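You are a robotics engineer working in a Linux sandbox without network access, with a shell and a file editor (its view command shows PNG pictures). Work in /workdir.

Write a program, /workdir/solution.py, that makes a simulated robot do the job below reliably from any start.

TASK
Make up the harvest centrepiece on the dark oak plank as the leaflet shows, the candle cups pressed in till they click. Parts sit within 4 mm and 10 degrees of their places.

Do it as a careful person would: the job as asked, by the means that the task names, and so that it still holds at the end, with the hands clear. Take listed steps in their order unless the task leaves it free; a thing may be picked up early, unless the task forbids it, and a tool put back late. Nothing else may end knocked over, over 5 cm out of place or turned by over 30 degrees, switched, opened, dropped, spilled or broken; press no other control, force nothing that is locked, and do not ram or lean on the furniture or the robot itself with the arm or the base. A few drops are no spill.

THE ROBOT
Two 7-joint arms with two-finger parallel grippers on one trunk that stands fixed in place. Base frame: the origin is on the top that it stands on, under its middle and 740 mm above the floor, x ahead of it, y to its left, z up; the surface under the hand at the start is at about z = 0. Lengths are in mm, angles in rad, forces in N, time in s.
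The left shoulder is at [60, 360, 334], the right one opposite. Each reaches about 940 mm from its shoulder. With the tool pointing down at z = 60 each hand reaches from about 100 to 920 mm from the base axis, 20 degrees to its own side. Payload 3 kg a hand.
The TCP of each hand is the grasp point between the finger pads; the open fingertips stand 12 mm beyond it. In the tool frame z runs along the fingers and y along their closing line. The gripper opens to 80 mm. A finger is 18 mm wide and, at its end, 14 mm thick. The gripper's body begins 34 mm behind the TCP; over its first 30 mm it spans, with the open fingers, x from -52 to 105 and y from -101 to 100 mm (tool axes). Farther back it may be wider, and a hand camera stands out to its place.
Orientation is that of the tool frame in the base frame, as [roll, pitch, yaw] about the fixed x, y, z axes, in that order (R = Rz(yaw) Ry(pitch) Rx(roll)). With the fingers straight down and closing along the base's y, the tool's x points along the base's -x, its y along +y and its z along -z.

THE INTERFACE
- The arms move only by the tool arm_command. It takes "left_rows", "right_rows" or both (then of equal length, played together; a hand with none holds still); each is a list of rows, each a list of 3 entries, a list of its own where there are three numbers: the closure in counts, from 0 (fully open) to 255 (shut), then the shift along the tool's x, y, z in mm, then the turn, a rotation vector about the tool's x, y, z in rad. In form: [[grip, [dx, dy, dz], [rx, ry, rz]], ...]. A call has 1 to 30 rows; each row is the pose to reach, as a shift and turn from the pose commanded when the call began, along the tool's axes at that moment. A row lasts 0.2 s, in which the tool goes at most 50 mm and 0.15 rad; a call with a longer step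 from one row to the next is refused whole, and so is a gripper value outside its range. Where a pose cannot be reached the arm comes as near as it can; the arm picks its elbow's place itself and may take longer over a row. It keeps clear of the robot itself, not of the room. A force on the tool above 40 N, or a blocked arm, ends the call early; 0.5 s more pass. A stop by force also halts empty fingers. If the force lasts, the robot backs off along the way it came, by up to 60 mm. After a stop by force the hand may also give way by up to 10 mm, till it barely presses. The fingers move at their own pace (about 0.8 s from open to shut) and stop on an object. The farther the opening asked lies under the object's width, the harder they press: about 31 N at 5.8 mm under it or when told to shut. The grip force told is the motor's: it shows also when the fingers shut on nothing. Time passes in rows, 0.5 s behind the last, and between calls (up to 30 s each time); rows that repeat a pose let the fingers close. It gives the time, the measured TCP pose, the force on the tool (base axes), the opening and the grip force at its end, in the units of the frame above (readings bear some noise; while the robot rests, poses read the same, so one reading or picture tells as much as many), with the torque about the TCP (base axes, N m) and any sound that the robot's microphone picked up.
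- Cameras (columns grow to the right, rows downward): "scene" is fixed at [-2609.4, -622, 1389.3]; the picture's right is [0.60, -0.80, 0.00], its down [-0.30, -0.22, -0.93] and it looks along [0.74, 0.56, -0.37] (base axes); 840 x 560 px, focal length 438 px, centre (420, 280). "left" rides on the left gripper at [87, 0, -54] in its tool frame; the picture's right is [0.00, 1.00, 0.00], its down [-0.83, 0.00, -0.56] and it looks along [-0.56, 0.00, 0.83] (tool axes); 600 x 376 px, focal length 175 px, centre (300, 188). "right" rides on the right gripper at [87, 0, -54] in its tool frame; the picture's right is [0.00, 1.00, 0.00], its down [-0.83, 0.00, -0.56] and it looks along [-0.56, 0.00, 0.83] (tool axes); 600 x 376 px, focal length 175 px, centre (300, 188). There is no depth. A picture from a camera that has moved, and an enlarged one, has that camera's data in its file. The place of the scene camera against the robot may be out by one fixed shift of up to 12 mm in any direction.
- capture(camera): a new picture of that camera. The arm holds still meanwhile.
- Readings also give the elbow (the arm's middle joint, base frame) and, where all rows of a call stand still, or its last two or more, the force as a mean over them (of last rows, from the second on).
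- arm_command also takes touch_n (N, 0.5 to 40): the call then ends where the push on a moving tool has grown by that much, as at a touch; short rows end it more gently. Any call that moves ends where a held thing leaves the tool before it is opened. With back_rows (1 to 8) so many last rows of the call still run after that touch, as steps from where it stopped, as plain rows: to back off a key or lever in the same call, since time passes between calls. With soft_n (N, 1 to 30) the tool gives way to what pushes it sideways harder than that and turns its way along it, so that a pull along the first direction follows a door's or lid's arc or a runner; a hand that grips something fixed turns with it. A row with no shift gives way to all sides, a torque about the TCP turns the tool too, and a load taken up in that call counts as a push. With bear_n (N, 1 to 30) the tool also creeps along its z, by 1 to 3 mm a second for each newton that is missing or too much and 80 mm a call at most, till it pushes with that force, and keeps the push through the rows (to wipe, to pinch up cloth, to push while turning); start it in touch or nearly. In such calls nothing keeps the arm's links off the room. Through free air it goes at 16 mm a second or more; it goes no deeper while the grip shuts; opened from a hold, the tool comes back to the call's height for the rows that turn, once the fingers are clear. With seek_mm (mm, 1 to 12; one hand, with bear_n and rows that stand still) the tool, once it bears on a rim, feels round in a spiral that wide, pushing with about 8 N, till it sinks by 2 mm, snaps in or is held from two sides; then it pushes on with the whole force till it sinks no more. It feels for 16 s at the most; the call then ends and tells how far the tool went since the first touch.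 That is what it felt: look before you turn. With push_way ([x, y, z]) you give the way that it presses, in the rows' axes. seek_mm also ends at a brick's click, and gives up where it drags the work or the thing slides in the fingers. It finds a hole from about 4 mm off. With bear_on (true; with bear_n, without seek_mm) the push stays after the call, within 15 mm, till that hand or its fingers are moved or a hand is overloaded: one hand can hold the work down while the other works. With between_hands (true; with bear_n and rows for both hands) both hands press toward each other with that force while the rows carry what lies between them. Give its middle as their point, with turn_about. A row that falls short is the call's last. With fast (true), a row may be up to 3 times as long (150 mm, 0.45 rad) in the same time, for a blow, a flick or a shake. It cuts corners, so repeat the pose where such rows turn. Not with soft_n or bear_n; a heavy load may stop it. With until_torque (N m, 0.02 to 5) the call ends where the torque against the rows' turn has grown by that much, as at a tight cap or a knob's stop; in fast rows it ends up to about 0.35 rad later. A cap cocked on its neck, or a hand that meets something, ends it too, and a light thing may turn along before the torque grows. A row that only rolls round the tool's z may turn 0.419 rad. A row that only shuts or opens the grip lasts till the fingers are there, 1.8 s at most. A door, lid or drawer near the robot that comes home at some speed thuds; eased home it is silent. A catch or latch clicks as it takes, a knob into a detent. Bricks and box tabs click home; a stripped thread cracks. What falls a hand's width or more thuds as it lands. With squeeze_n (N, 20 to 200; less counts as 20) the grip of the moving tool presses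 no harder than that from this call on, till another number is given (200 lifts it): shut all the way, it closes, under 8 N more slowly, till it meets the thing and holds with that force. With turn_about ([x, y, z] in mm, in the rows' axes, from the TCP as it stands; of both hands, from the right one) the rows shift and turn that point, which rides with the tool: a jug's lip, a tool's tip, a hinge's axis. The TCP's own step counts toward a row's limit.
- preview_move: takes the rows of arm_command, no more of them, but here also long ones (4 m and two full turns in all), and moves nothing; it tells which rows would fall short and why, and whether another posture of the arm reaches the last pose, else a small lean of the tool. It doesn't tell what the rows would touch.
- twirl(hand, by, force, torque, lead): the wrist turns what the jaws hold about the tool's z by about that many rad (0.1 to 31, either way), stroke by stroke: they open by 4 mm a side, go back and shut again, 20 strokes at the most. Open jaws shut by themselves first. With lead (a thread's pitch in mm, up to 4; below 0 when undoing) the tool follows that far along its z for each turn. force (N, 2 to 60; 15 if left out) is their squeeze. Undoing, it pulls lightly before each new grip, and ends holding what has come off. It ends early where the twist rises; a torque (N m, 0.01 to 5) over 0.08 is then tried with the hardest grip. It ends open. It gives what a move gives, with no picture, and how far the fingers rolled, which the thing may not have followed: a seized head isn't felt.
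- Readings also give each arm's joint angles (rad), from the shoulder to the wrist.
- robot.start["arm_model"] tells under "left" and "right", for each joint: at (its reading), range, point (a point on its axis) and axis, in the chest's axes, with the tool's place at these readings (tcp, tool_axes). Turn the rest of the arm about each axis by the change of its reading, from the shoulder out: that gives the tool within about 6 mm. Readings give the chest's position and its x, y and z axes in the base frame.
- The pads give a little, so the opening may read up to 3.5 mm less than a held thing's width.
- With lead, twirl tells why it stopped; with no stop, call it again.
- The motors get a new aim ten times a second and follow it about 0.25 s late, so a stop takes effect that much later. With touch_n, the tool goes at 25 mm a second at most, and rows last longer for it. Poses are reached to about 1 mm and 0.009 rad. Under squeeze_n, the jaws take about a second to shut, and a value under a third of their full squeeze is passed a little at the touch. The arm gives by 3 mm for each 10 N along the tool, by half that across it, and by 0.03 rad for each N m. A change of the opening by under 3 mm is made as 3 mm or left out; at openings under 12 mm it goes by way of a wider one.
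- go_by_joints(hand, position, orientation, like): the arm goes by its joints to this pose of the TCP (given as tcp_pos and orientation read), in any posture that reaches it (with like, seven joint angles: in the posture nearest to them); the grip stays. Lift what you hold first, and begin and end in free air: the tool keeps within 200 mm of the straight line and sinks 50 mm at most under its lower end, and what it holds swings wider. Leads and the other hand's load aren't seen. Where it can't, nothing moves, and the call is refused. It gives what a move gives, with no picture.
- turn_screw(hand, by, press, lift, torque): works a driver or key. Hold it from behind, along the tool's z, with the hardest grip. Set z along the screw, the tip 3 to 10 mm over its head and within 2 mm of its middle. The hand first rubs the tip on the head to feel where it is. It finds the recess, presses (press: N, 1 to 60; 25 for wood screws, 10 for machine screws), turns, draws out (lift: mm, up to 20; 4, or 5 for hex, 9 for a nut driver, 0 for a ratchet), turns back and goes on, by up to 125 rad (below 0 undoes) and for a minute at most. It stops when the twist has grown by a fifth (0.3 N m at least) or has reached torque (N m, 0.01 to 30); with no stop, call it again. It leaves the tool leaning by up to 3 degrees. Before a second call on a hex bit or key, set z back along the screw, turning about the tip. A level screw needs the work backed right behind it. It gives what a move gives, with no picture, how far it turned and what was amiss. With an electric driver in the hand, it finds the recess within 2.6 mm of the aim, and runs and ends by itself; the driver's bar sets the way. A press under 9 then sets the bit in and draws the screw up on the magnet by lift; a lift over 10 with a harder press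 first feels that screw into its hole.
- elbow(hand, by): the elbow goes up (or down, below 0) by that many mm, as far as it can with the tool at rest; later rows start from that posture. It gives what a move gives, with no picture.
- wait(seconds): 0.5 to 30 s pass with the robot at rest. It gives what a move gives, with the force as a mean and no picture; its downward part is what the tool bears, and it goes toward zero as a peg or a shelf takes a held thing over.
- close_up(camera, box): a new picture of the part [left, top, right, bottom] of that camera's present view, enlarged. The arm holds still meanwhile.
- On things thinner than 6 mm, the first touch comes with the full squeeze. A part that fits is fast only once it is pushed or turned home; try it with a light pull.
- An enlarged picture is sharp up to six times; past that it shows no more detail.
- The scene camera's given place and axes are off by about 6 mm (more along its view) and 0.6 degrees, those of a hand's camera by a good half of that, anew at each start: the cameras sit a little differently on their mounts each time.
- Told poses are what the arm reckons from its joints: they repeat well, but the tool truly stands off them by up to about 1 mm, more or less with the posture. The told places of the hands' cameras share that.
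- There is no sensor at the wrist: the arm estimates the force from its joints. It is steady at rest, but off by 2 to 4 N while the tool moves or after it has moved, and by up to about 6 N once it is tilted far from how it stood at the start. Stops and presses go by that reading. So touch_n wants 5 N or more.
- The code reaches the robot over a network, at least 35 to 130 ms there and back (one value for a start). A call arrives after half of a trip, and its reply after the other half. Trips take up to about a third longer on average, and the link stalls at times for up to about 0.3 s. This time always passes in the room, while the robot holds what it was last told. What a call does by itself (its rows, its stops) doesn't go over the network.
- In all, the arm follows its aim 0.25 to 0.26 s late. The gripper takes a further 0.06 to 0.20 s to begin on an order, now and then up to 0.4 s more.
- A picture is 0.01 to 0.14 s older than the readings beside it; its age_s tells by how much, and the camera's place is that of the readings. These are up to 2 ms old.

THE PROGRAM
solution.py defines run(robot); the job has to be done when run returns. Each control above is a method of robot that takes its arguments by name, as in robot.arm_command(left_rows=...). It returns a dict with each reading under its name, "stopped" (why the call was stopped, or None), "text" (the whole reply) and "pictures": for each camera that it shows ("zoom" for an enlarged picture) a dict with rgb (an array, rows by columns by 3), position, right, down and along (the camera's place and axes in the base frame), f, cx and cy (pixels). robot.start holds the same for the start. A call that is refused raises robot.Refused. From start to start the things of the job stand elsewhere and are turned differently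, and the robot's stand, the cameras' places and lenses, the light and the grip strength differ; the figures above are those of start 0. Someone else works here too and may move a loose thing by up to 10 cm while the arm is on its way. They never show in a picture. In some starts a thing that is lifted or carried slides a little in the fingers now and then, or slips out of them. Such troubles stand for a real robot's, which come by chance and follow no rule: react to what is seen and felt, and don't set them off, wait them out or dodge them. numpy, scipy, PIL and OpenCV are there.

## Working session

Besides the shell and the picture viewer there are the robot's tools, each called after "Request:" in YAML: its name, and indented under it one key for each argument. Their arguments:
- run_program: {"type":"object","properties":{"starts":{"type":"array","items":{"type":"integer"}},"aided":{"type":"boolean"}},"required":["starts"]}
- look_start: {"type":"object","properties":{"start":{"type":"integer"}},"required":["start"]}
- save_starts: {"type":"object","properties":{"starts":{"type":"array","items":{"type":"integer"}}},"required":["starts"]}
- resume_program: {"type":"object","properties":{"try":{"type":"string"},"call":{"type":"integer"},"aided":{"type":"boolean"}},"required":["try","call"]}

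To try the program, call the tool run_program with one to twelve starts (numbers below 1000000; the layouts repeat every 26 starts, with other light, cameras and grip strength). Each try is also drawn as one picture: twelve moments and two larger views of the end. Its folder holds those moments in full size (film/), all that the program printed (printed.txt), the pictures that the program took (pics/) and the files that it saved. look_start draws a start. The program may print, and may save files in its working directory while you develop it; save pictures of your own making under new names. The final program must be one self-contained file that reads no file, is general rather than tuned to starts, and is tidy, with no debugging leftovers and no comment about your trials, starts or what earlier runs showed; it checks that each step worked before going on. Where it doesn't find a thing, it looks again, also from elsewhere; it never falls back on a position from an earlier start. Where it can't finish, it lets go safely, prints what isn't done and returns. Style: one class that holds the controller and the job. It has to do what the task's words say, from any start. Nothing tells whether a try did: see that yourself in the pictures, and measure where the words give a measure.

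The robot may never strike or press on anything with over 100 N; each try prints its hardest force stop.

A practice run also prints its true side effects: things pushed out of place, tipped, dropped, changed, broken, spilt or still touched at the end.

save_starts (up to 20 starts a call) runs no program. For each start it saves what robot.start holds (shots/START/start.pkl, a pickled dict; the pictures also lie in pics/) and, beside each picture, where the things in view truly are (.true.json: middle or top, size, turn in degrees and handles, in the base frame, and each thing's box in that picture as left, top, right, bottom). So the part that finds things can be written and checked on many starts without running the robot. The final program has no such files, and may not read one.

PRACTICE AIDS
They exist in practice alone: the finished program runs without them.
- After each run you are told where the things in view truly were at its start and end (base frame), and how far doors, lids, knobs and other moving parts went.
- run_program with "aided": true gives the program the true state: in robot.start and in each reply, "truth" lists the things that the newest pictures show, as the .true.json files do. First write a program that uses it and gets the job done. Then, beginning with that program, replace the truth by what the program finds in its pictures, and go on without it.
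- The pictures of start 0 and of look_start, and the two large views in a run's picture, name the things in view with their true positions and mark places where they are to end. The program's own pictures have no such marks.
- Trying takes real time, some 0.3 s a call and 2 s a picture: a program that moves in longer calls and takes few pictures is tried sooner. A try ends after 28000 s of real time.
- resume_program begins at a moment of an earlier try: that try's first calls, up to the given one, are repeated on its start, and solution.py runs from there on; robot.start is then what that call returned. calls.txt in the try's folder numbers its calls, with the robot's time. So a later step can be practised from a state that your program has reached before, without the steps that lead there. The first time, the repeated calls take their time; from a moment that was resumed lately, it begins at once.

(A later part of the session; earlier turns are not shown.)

Request:
run_program:
  starts: [37,27,42,43,44,45,47,51,52,55,59,64]

```text
start 37: the program ran to its end; ended at 2140 s after 1085 calls; force stops 0; side effects: none; picture: runs/027_start37/film.png
truly, at the start (base frame, mm): oak plank middle [266.0, 161.0, 23.0], turned -83.0 degrees; short candle middle [403.0, 523.0, 63.0], turned -94.0 degrees; tall candle middle [408.0, 598.0, 83.0], turned -94.0 degrees; short candle middle [398.0, 449.0, 63.0], turned -94.0 degrees; orange gourd middle [426.0, 27.0, 28.0], turned 87.0 degrees; green gourd middle [496.0, -361.0, 28.0], turned -174.0 degrees; striped gourd middle [445.0, -66.0, 31.0], turned 40.0 degrees; heather posy middle [480.0, -216.0, 14.0], turned -24.0 degrees; heather posy middle [107.0, -199.0, 14.0], turned 82.0 degrees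; candle cup middle [408.0, 243.0, 21.0], turned 13.0 degrees; candle cup middle [454.0, 356.0, 21.0], turned -92.0 degrees; centrepiece leaflet middle [621.0, 148.0, 133.0], turned -90.0 degrees; gourd block middle [315.0, -178.0, 17.0], turned -88.0 degrees; candle block middle [368.0, 526.0, 17.0], turned -94.0 degrees
truly, at the end (base frame, mm): oak plank middle [288.0, 162.0, 23.0], turned -88.0 degrees; short candle middle [321.0, 33.0, 107.0], turned -174.0 degrees; tall candle middle [316.0, 163.0, 126.0], turned -150.0 degrees; short candle middle [311.0, 293.0, 107.0], turned -32.0 degrees; white gourd middle [253.0, 286.0, 53.0], turned 102.0 degrees; orange gourd middle [257.0, 202.0, 51.0], turned -33.0 degrees; green gourd middle [261.0, 119.0, 58.0], turned -12.0 degrees; striped gourd middle [263.0, 37.0, 54.0], turned 47.0 degrees; heather posy middle [309.0, 224.0, 81.0], turned -72.0 degrees; heather posy middle [318.0, 99.0, 81.0], turned -168.0 degrees; candle cup middle [322.0, 34.0, 51.0], turned -94.0 degrees; candle cup middle [311.0, 293.0, 51.0], turned 40.0 degrees; candle cup middle [316.0, 163.0, 50.0], turned -117.0 degrees
Looking again: the white gourd is not where it was.

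start 27: the program ran to its end; ended at 1588 s after 875 calls; force stops 0; side effects: none; picture: runs/027_start27/film.png
truly, at the start (base frame, mm): oak plank middle [292.0, -54.0, 23.0], turned -147.0 degrees; short candle middle [360.0, 230.0, 63.0], turned -90.0 degrees; tall candle middle [360.0, 305.0, 83.0], turned -90.0 degrees; short candle middle [360.0, 155.0, 63.0], turned -90.0 degrees; white gourd middle [438.0, -447.0, 30.0], turned -67.0 degrees; orange gourd middle [213.0, -279.0, 28.0], turned 93.0 degrees; green gourd middle [302.0, -571.0, 29.0], turned -169.0 degrees; striped gourd middle [429.0, -250.0, 31.0], turned -22.0 degrees; heather posy middle [552.0, -407.0, 14.0], turned -52.0 degrees; candle cup middle [397.0, 380.0, 21.0], turned 10.0 degrees; candle cup middle [210.0, 160.0, 21.0], turned 72.0 degrees; candle cup middle [197.0, 237.0, 21.0], turned 18.0 degrees; centrepiece leaflet middle [630.0, -54.0, 133.0], turned -90.0 degrees; gourd block middle [325.0, -435.0, 17.0], turned -90.0 degrees
truly, at the end (base frame, mm): oak plank middle [292.0, -54.0, 23.0], turned -147.0 degrees; short candle middle [199.0, -150.0, 107.0], turned 138.0 degrees; tall candle middle [307.0, -78.0, 127.0], turned 54.0 degrees; short candle middle [415.0, -6.0, 107.0], turned 5.0 degrees; white gourd middle [380.0, 40.0, 53.0], turned 10.0 degrees; orange gourd middle [311.0, -7.0, 51.0], turned -114.0 degrees; green gourd middle [241.0, -52.0, 58.0], turned -151.0 degrees; striped gourd middle [171.0, -98.0, 54.0], turned 26.0 degrees; heather posy middle [253.0, -114.0, 81.0], turned 83.0 degrees; heather posy middle [356.0, -40.0, 81.0], turned 138.0 degrees; candle cup middle [199.0, -149.0, 51.0], turned 51.0 degrees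; candle cup middle [416.0, -6.0, 51.0], turned 120.0 degrees; candle cup middle [307.0, -78.0, 51.0], turned 112.0 degrees

start 42: the program ran to its end; ended at 1647 s after 895 calls; force stops 0; side effects: none; picture: runs/027_start42/film.png
truly, at the start (base frame, mm): oak plank middle [239.0, 98.0, 23.0], turned 78.0 degrees; short candle middle [308.0, 444.0, 63.0], turned -100.0 degrees; tall candle middle [321.0, 518.0, 83.0], turned -100.0 degrees; short candle middle [296.0, 370.0, 63.0], turned -100.0 degrees; white gourd middle [405.0, -339.0, 42.0], turned -87.0 degrees; orange gourd middle [452.0, -147.0, 28.0], turned -75.0 degrees; green gourd middle [106.0, -172.0, 27.0], turned 75.0 degrees; striped gourd middle [457.0, -62.0, 31.0], turned 47.0 degrees; heather posy middle [393.0, 59.0, 14.0], turned 30.0 degrees; heather posy middle [189.0, -277.0, 14.0], turned -152.0 degrees; candle cup middle [270.0, 586.0, 21.0], turned -176.0 degrees; candle cup middle [465.0, 375.0, 21.0], turned -86.0 degrees; candle cup middle [398.0, 186.0, 21.0], turned 86.0 degrees; centrepiece leaflet middle [610.0, 162.0, 133.0], turned -89.0 degrees; candle block middle [274.0, 450.0, 17.0], turned -100.0 degrees
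truly, at the end (base frame, mm): oak plank middle [238.0, 98.0, 23.0], turned 78.0 degrees; short candle middle [238.0, 231.0, 107.0], turned -117.0 degrees; tall candle middle [211.0, 105.0, 126.0], turned -177.0 degrees; short candle middle [184.0, -23.0, 107.0], turned -166.0 degrees; white gourd middle [242.0, -30.0, 53.0], turned -83.0 degrees; orange gourd middle [259.0, 51.0, 51.0], turned -50.0 degrees; green gourd middle [276.0, 133.0, 58.0], turned -31.0 degrees; striped gourd middle [293.0, 214.0, 54.0], turned -165.0 degrees; heather posy middle [193.0, 42.0, 81.0], turned -90.0 degrees; heather posy middle [223.0, 165.0, 81.0], turned 170.0 degrees; candle cup middle [238.0, 231.0, 51.0], turned 89.0 degrees; candle cup middle [211.0, 104.0, 50.0], turned -94.0 degrees; candle cup middle [184.0, -23.0, 51.0], turned 101.0 degrees

start 43: the program ran to its end; ended at 1678 s after 911 calls; force stops 1, the hardest at 40 N; side effects: none; picture: runs/027_start43/film.png
truly, at the start (base frame, mm): oak plank middle [310.0, 100.0, 23.0], turned -90.0 degrees; short candle middle [460.0, 446.0, 63.0], turned -87.0 degrees; tall candle middle [457.0, 521.0, 83.0], turned -87.0 degrees; short candle middle [464.0, 371.0, 63.0], turned -87.0 degrees; white gourd middle [204.0, -5.0, 30.0], turned 8.0 degrees; orange gourd middle [347.0, -434.0, 23.0], turned 104.0 degrees; green gourd middle [518.0, -119.0, 22.0], turned 115.0 degrees; heather posy middle [179.0, -122.0, 14.0], turned -39.0 degrees; heather posy middle [190.0, -202.0, 14.0], turned -21.0 degrees; candle cup middle [324.0, 554.0, 18.0], turned -124.0 degrees; candle cup middle [427.0, 235.0, 21.0], turned -131.0 degrees; candle block middle [425.0, 444.0, 17.0], turned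 -87.0 degrees; centrepiece leaflet middle [632.0, 164.0, 133.0], turned -92.0 degrees; gourd block middle [355.0, -255.0, 17.0], turned -86.0 degrees
truly, at the end (base frame, mm): oak plank middle [310.0, 100.0, 23.0], turned -90.0 degrees; short candle middle [339.0, -30.0, 107.0], turned -18.0 degrees; tall candle middle [338.0, 100.0, 127.0], turned 118.0 degrees; short candle middle [339.0, 230.0, 107.0], turned -86.0 degrees; white gourd middle [280.0, 225.0, 53.0], turned -120.0 degrees; orange gourd middle [280.0, 142.0, 51.0], turned 13.0 degrees; green gourd middle [280.0, 57.0, 58.0], turned 6.0 degrees; striped gourd middle [281.0, -25.0, 54.0], turned 63.0 degrees; heather posy middle [339.0, 166.0, 81.0], turned -11.0 degrees; heather posy middle [338.0, 36.0, 81.0], turned -150.0 degrees; candle cup middle [338.0, -30.0, 51.0], turned -130.0 degrees; candle cup middle [338.0, 230.0, 51.0], turned -178.0 degrees; candle cup middle [338.0, 100.0, 51.0], turned 47.0 degrees
Looking again: the candle cup is not where it was.

start 44: the program ran to its end; ended at 1526 s after 855 calls; force stops 0; side effects: cp green broken; picture: runs/027_start44/film.png
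truly, at the start (base frame, mm): oak plank middle [321.0, 130.0, 23.0], turned -86.0 degrees; short candle middle [381.0, 476.0, 63.0], turned -87.0 degrees; tall candle middle [377.0, 551.0, 83.0], turned -87.0 degrees; short candle middle [384.0, 402.0, 63.0], turned -87.0 degrees; white gourd middle [367.0, -402.0, 30.0], turned -122.0 degrees; orange gourd middle [229.0, -144.0, 18.0], turned -119.0 degrees; green gourd middle [209.0, -95.0, 22.0], turned -74.0 degrees; striped gourd middle [436.0, -42.0, 31.0], turned -106.0 degrees; heather posy middle [418.0, -111.0, 14.0], turned -112.0 degrees; heather posy middle [85.0, -137.0, 14.0], turned -141.0 degrees; candle cup middle [460.0, 388.0, 21.0], turned -176.0 degrees; candle cup middle [218.0, 358.0, 21.0], turned 106.0 degrees; candle cup middle [444.0, 119.0, 21.0], turned 29.0 degrees; centrepiece leaflet middle [642.0, 94.0, 133.0], turned -94.0 degrees; candle block middle [346.0, 475.0, 17.0], turned -87.0 degrees; gourd block middle [325.0, -235.0, 17.0], turned -90.0 degrees
truly, at the end (base frame, mm): oak plank middle [321.0, 130.0, 23.0], turned -86.0 degrees; short candle middle [358.0, 3.0, 107.0], turned 171.0 degrees; tall candle middle [349.0, 133.0, 127.0], turned -150.0 degrees; short candle middle [340.0, 262.0, 106.0], turned -28.0 degrees; white gourd middle [282.0, 254.0, 53.0], turned 148.0 degrees; orange gourd middle [288.0, 170.0, 51.0], turned 93.0 degrees; green gourd middle [294.0, 87.0, 58.0], turned 23.0 degrees; striped gourd middle [299.0, 4.0, 54.0], turned 163.0 degrees; heather posy middle [340.0, 192.0, 81.0], turned -41.0 degrees; heather posy middle [350.0, 63.0, 81.0], turned -98.0 degrees; candle cup middle [358.0, 3.0, 51.0], turned -155.0 degrees; candle cup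 middle [349.0, 132.0, 51.0], turned -16.0 degrees

start 45: the program ran to its end; ended at 1695 s after 985 calls; force stops 0; side effects: none; picture: runs/027_start45/film.png
truly, at the start (base frame, mm): oak plank middle [259.0, 180.0, 23.0], turned 91.0 degrees; short candle middle [430.0, 565.0, 63.0], turned -100.0 degrees; tall candle middle [443.0, 638.0, 83.0], turned -100.0 degrees; short candle middle [418.0, 491.0, 63.0], turned -100.0 degrees; white gourd middle [447.0, -146.0, 30.0], turned -53.0 degrees; orange gourd middle [424.0, -217.0, 17.0], turned 172.0 degrees; green gourd middle [328.0, -281.0, 22.0], turned 12.0 degrees; striped gourd middle [199.0, -111.0, 31.0], turned 161.0 degrees; heather posy middle [421.0, 96.0, 14.0], turned -102.0 degrees; heather posy middle [109.0, -132.0, 14.0], turned -178.0 degrees; candle cup middle [449.0, 234.0, 21.0], turned -150.0 degrees; candle cup middle [464.0, 368.0, 21.0], turned 161.0 degrees; candle block middle [396.0, 570.0, 17.0], turned -100.0 degrees; centrepiece leaflet middle [604.0, 146.0, 133.0], turned -90.0 degrees; gourd block middle [325.0, -135.0, 17.0], turned -90.0 degrees
truly, at the end (base frame, mm): oak plank middle [259.0, 180.0, 23.0], turned 91.0 degrees; short candle middle [229.0, 309.0, 107.0], turned -59.0 degrees; tall candle middle [232.0, 180.0, 127.0], turned 87.0 degrees; short candle middle [232.0, 50.0, 107.0], turned 165.0 degrees; white gourd middle [291.0, 56.0, 53.0], turned 67.0 degrees; orange gourd middle [290.0, 138.0, 51.0], turned 10.0 degrees; green gourd middle [288.0, 222.0, 58.0], turned 176.0 degrees; striped gourd middle [287.0, 305.0, 54.0], turned -170.0 degrees; heather posy middle [227.0, 119.0, 81.0], turned -105.0 degrees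; heather posy middle [226.0, 240.0, 81.0], turned -74.0 degrees; candle cup middle [229.0, 310.0, 51.0], turned -109.0 degrees; candle cup middle [232.0, 50.0, 51.0], turned 62.0 degrees; candle cup middle [231.0, 180.0, 51.0], turned 161.0 degrees; corner post middle [430.0, -704.0, 42.0], turned 0.0 degrees; price slate middle [305.0, -625.0, 39.0], turned -90.0 degrees

start 47: the program ran to its end; ended at 1624 s after 894 calls; force stops 0; side effects: none; picture: runs/027_start47/film.png
truly, at the start (base frame, mm): oak plank middle [258.0, -21.0, 23.0], turned 85.0 degrees; tall candle middle [379.0, 378.0, 83.0], turned -106.0 degrees; white gourd middle [459.0, -425.0, 23.0], turned -70.0 degrees; orange gourd middle [439.0, -130.0, 28.0], turned 70.0 degrees; green gourd middle [391.0, -191.0, 28.0], turned 64.0 degrees; striped gourd middle [247.0, -551.0, 31.0], turned 146.0 degrees; heather posy middle [409.0, -534.0, 14.0], turned -172.0 degrees; heather posy middle [392.0, -309.0, 14.0], turned 28.0 degrees; candle cup middle [464.0, 348.0, 21.0], turned -43.0 degrees; candle cup middle [386.0, 23.0, 21.0], turned -22.0 degrees; centrepiece leaflet middle [604.0, 89.0, 133.0], turned -91.0 degrees; gourd block middle [282.0, -394.0, 17.0], turned -71.0 degrees
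truly, at the end (base frame, mm): oak plank middle [258.0, -21.0, 23.0], turned 85.0 degrees; short candle middle [241.0, 111.0, 107.0], turned -173.0 degrees; tall candle middle [230.0, -18.0, 127.0], turned -94.0 degrees; short candle middle [219.0, -148.0, 107.0], turned -158.0 degrees; white gourd middle [277.0, -147.0, 53.0], turned 76.0 degrees; orange gourd middle [284.0, -65.0, 51.0], turned -177.0 degrees; green gourd middle [291.0, 18.0, 58.0], turned -69.0 degrees; striped gourd middle [298.0, 102.0, 54.0], turned -91.0 degrees; heather posy middle [231.0, 47.0, 81.0], turned -75.0 degrees; heather posy middle [223.0, -86.0, 81.0], turned -93.0 degrees; candle cup middle [241.0, 111.0, 51.0], turned 59.0 degrees; candle cup middle [230.0, -18.0, 51.0], turned -72.0 degrees; candle cup middle [218.0, -148.0, 51.0], turned -25.0 degrees

start 51: the program ran to its end; ended at 1694 s after 955 calls; force stops 0; side effects: none; picture: runs/027_start51/film.png
truly, at the start (base frame, mm): oak plank middle [286.0, -39.0, 23.0], turned -172.0 degrees; short candle middle [284.0, 223.0, 63.0], turned -95.0 degrees; tall candle middle [291.0, 297.0, 83.0], turned -95.0 degrees; short candle middle [277.0, 148.0, 63.0], turned -95.0 degrees; white gourd middle [437.0, -449.0, 30.0], turned -159.0 degrees; orange gourd middle [192.0, -281.0, 28.0], turned -164.0 degrees; green gourd middle [487.0, -351.0, 28.0], turned -160.0 degrees; striped gourd middle [313.0, -575.0, 31.0], turned -13.0 degrees; heather posy middle [491.0, -541.0, 14.0], turned 16.0 degrees; candle cup middle [429.0, 262.0, 21.0], turned -137.0 degrees; candle cup middle [353.0, 382.0, 21.0], turned -177.0 degrees; candle cup middle [278.0, 389.0, 21.0], turned -25.0 degrees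; centrepiece leaflet middle [617.0, -80.0, 133.0], turned -83.0 degrees; gourd block middle [325.0, -435.0, 17.0], turned -90.0 degrees; candle block middle [249.0, 226.0, 17.0], turned -95.0 degrees
truly, at the end (base frame, mm): oak plank middle [294.0, -71.0, 23.0], turned -166.0 degrees; short candle middle [175.0, -129.0, 107.0], turned 62.0 degrees; tall candle middle [301.0, -98.0, 127.0], turned 19.0 degrees; short candle middle [427.0, -66.0, 107.0], turned -132.0 degrees; white gourd middle [408.0, -11.0, 53.0], turned -103.0 degrees; orange gourd middle [327.0, -31.0, 51.0], turned -110.0 degrees; green gourd middle [247.0, -52.0, 58.0], turned 35.0 degrees; striped gourd middle [166.0, -72.0, 54.0], turned -175.0 degrees; heather posy middle [243.0, -117.0, 81.0], turned -151.0 degrees; heather posy middle [370.0, -86.0, 81.0], turned 59.0 degrees; candle cup middle [427.0, -67.0, 51.0], turned 116.0 degrees; candle cup middle [301.0, -98.0, 51.0], turned -167.0 degrees; candle cup middle [175.0, -130.0, 51.0], turned -119.0 degrees
Looking again: the candle cup is not where it was.

start 52: the program ran to its end; ended at 1785 s after 993 calls; force stops 0; side effects: none; picture: runs/027_start52/film.png
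truly, at the start (base frame, mm): oak plank middle [310.0, -100.0, 23.0], turned -90.0 degrees; short candle middle [301.0, 265.0, 63.0], turned -104.0 degrees; tall candle middle [319.0, 338.0, 83.0], turned -104.0 degrees; short candle middle [283.0, 193.0, 63.0], turned -104.0 degrees; white gourd middle [207.0, -531.0, 30.0], turned 167.0 degrees; orange gourd middle [456.0, -191.0, 28.0], turned 14.0 degrees; green gourd middle [222.0, -129.0, 27.0], turned -79.0 degrees; striped gourd middle [282.0, -611.0, 31.0], turned -96.0 degrees; heather posy middle [460.0, -427.0, 14.0], turned 9.0 degrees; heather posy middle [474.0, -296.0, 14.0], turned -122.0 degrees; candle cup middle [441.0, 292.0, 21.0], turned 160.0 degrees; candle cup middle [455.0, -78.0, 21.0], turned -109.0 degrees; centrepiece leaflet middle [643.0, -32.0, 133.0], turned -94.0 degrees; gourd block middle [325.0, -435.0, 17.0], turned -90.0 degrees
truly, at the end (base frame, mm): oak plank middle [310.0, -100.0, 23.0], turned -90.0 degrees; short candle middle [341.0, -228.0, 108.0], turned 65.0 degrees; tall candle middle [337.0, -101.0, 126.0], turned 21.0 degrees; short candle middle [339.0, 30.0, 107.0], turned 75.0 degrees; white gourd middle [281.0, 25.0, 53.0], turned -37.0 degrees; orange gourd middle [280.0, -58.0, 51.0], turned -14.0 degrees; green gourd middle [280.0, -142.0, 58.0], turned -56.0 degrees; striped gourd middle [280.0, -225.0, 54.0], turned 175.0 degrees; heather posy middle [334.0, -161.0, 81.0], turned -39.0 degrees; heather posy middle [334.0, -40.0, 81.0], turned -15.0 degrees; candle cup middle [339.0, -230.0, 52.0], turned -42.0 degrees; candle cup middle [338.0, -100.0, 50.0], turned 76.0 degrees; candle cup middle [338.0, 30.0, 51.0], turned 111.0 degrees
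Looking again: the candle cup is not where it was.
Looking again: the heather posy is not in the fingers.

start 55: the program ran to its end; ended at 2239 s after 1201 calls; force stops 0; side effects: none; picture: runs/027_start55/film.png
truly, at the start (base frame, mm): oak plank middle [324.0, -87.0, 23.0], turned -89.0 degrees; short candle middle [400.0, 271.0, 63.0], turned -84.0 degrees; tall candle middle [392.0, 346.0, 83.0], turned -84.0 degrees; short candle middle [408.0, 197.0, 63.0], turned -84.0 degrees; white gourd middle [373.0, -335.0, 24.0], turned -154.0 degrees; orange gourd middle [428.0, -143.0, 28.0], turned 174.0 degrees; green gourd middle [361.0, -481.0, 23.0], turned 149.0 degrees; striped gourd middle [89.0, -482.0, 26.0], turned 82.0 degrees; heather posy middle [178.0, -128.0, 14.0], turned -171.0 degrees; heather posy middle [205.0, -625.0, 14.0], turned 97.0 degrees; candle cup middle [447.0, 100.0, 21.0], turned -78.0 degrees; candle cup middle [211.0, 63.0, 21.0], turned -86.0 degrees; centrepiece leaflet middle [621.0, -126.0, 133.0], turned -82.0 degrees; gourd block middle [248.0, -478.0, 17.0], turned -115.0 degrees; candle block middle [365.0, 268.0, 17.0], turned -84.0 degrees
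truly, at the end (base frame, mm): oak plank middle [279.0, 110.0, 23.0], turned -41.0 degrees; short candle middle [396.0, 47.0, 107.0], turned -121.0 degrees; tall candle middle [298.0, 132.0, 126.0], turned -140.0 degrees; short candle middle [199.0, 216.0, 106.0], turned -159.0 degrees; white gourd middle [164.0, 169.0, 53.0], turned 109.0 degrees; orange gourd middle [228.0, 114.0, 51.0], turned 13.0 degrees; green gourd middle [291.0, 60.0, 58.0], turned -147.0 degrees; striped gourd middle [355.0, 6.0, 54.0], turned 117.0 degrees; heather posy middle [248.0, 173.0, 81.0], turned 119.0 degrees; heather posy middle [341.0, 89.0, 81.0], turned 70.0 degrees; candle cup middle [396.0, 47.0, 51.0], turned -85.0 degrees; candle cup middle [199.0, 216.0, 50.0], turned -177.0 degrees; candle cup middle [297.0, 132.0, 50.0], turned 116.0 degrees
Looking again: the candle cup is not where it was.
Looking again: the candle cup is not in the fingers.
Looking again: the plank is not where it was.

start 59: the program ran to its end; ended at 1701 s after 879 calls; force stops 0; side effects: none; picture: runs/027_start59/film.png
truly, at the start (base frame, mm): oak plank middle [260.0, -50.0, 23.0], turned -90.0 degrees; short candle middle [323.0, 283.0, 63.0], turned -80.0 degrees; tall candle middle [310.0, 357.0, 83.0], turned -80.0 degrees; short candle middle [336.0, 209.0, 63.0], turned -80.0 degrees; white gourd middle [420.0, -452.0, 30.0], turned -95.0 degrees; orange gourd middle [147.0, -496.0, 28.0], turned -9.0 degrees; striped gourd middle [454.0, -298.0, 26.0], turned -160.0 degrees; heather posy middle [448.0, -57.0, 20.0], turned -76.0 degrees; heather posy middle [388.0, -166.0, 14.0], turned 48.0 degrees; candle cup middle [352.0, 421.0, 21.0],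 turned -41.0 degrees; candle cup middle [372.0, 163.0, 17.0], turned -167.0 degrees; candle cup middle [159.0, 246.0, 21.0], turned 32.0 degrees; centrepiece leaflet middle [597.0, -19.0, 133.0], turned -92.0 degrees; gourd block middle [320.0, -397.0, 17.0], turned -89.0 degrees; candle block middle [289.0, 277.0, 17.0], turned -80.0 degrees
truly, at the end (base frame, mm): oak plank middle [260.0, -50.0, 23.0], turned -90.0 degrees; short candle middle [288.0, -180.0, 107.0], turned -179.0 degrees; tall candle middle [289.0, -50.0, 127.0], turned -47.0 degrees; short candle middle [289.0, 80.0, 106.0], turned -34.0 degrees; white gourd middle [229.0, 75.0, 53.0], turned 105.0 degrees; orange gourd middle [230.0, -8.0, 51.0], turned -115.0 degrees; green gourd middle [230.0, -92.0, 58.0], turned -98.0 degrees; striped gourd middle [230.0, -175.0, 54.0], turned -30.0 degrees; heather posy middle [286.0, -111.0, 81.0], turned -85.0 degrees; heather posy middle [288.0, 20.0, 81.0], turned -75.0 degrees; candle cup middle [288.0, -180.0, 51.0], turned -44.0 degrees; candle cup middle [288.0, 80.0, 50.0], turned 91.0 degrees; candle cup middle [288.0, -50.0, 51.0], turned 115.0 degrees

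start 64: the program ran to its end; ended at 1563 s after 838 calls; force stops 0; side effects: none; picture: runs/027_start64/film.png
truly, at the start (base frame, mm): oak plank middle [182.0, 165.0, 23.0], turned 3.0 degrees; short candle middle [327.0, 427.0, 63.0], turned -89.0 degrees; tall candle middle [325.0, 502.0, 83.0], turned -89.0 degrees; short candle middle [328.0, 352.0, 63.0], turned -89.0 degrees; white gourd middle [332.0, -392.0, 30.0], turned -53.0 degrees; orange gourd middle [155.0, -157.0, 28.0], turned -77.0 degrees; green gourd middle [255.0, -67.0, 20.0], turned -156.0 degrees; striped gourd middle [369.0, 26.0, 31.0], turned -72.0 degrees; heather posy middle [178.0, 30.0, 14.0], turned -3.0 degrees; heather posy middle [418.0, -336.0, 14.0], turned 137.0 degrees; candle cup middle [404.0, 355.0, 21.0], turned -140.0 degrees; candle cup middle [260.0, 310.0, 39.0], turned -137.0 degrees; candle cup middle [174.0, 572.0, 21.0], turned -167.0 degrees; centrepiece leaflet middle [584.0, 188.0, 133.0], turned -85.0 degrees; candle block middle [292.0, 426.0, 17.0], turned -89.0 degrees
truly, at the end (base frame, mm): oak plank middle [181.0, 194.0, 23.0], turned 2.0 degrees; short candle middle [310.0, 227.0, 107.0], turned -134.0 degrees; tall candle middle [180.0, 221.0, 127.0], turned -161.0 degrees; short candle middle [51.0, 216.0, 106.0], turned -12.0 degrees; white gourd middle [58.0, 158.0, 53.0], turned -53.0 degrees; orange gourd middle [141.0, 162.0, 51.0], turned -157.0 degrees; green gourd middle [225.0, 166.0, 58.0], turned 73.0 degrees; striped gourd middle [308.0, 170.0, 54.0], turned -2.0 degrees; heather posy middle [115.0, 219.0, 81.0], turned -155.0 degrees; heather posy middle [249.0, 229.0, 81.0], turned -72.0 degrees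; candle cup middle [180.0, 222.0, 51.0], turned -160.0 degrees; candle cup middle [50.0, 216.0, 51.0], turned 145.0 degrees; candle cup middle [310.0, 227.0, 51.0], turned 134.0 degrees
```

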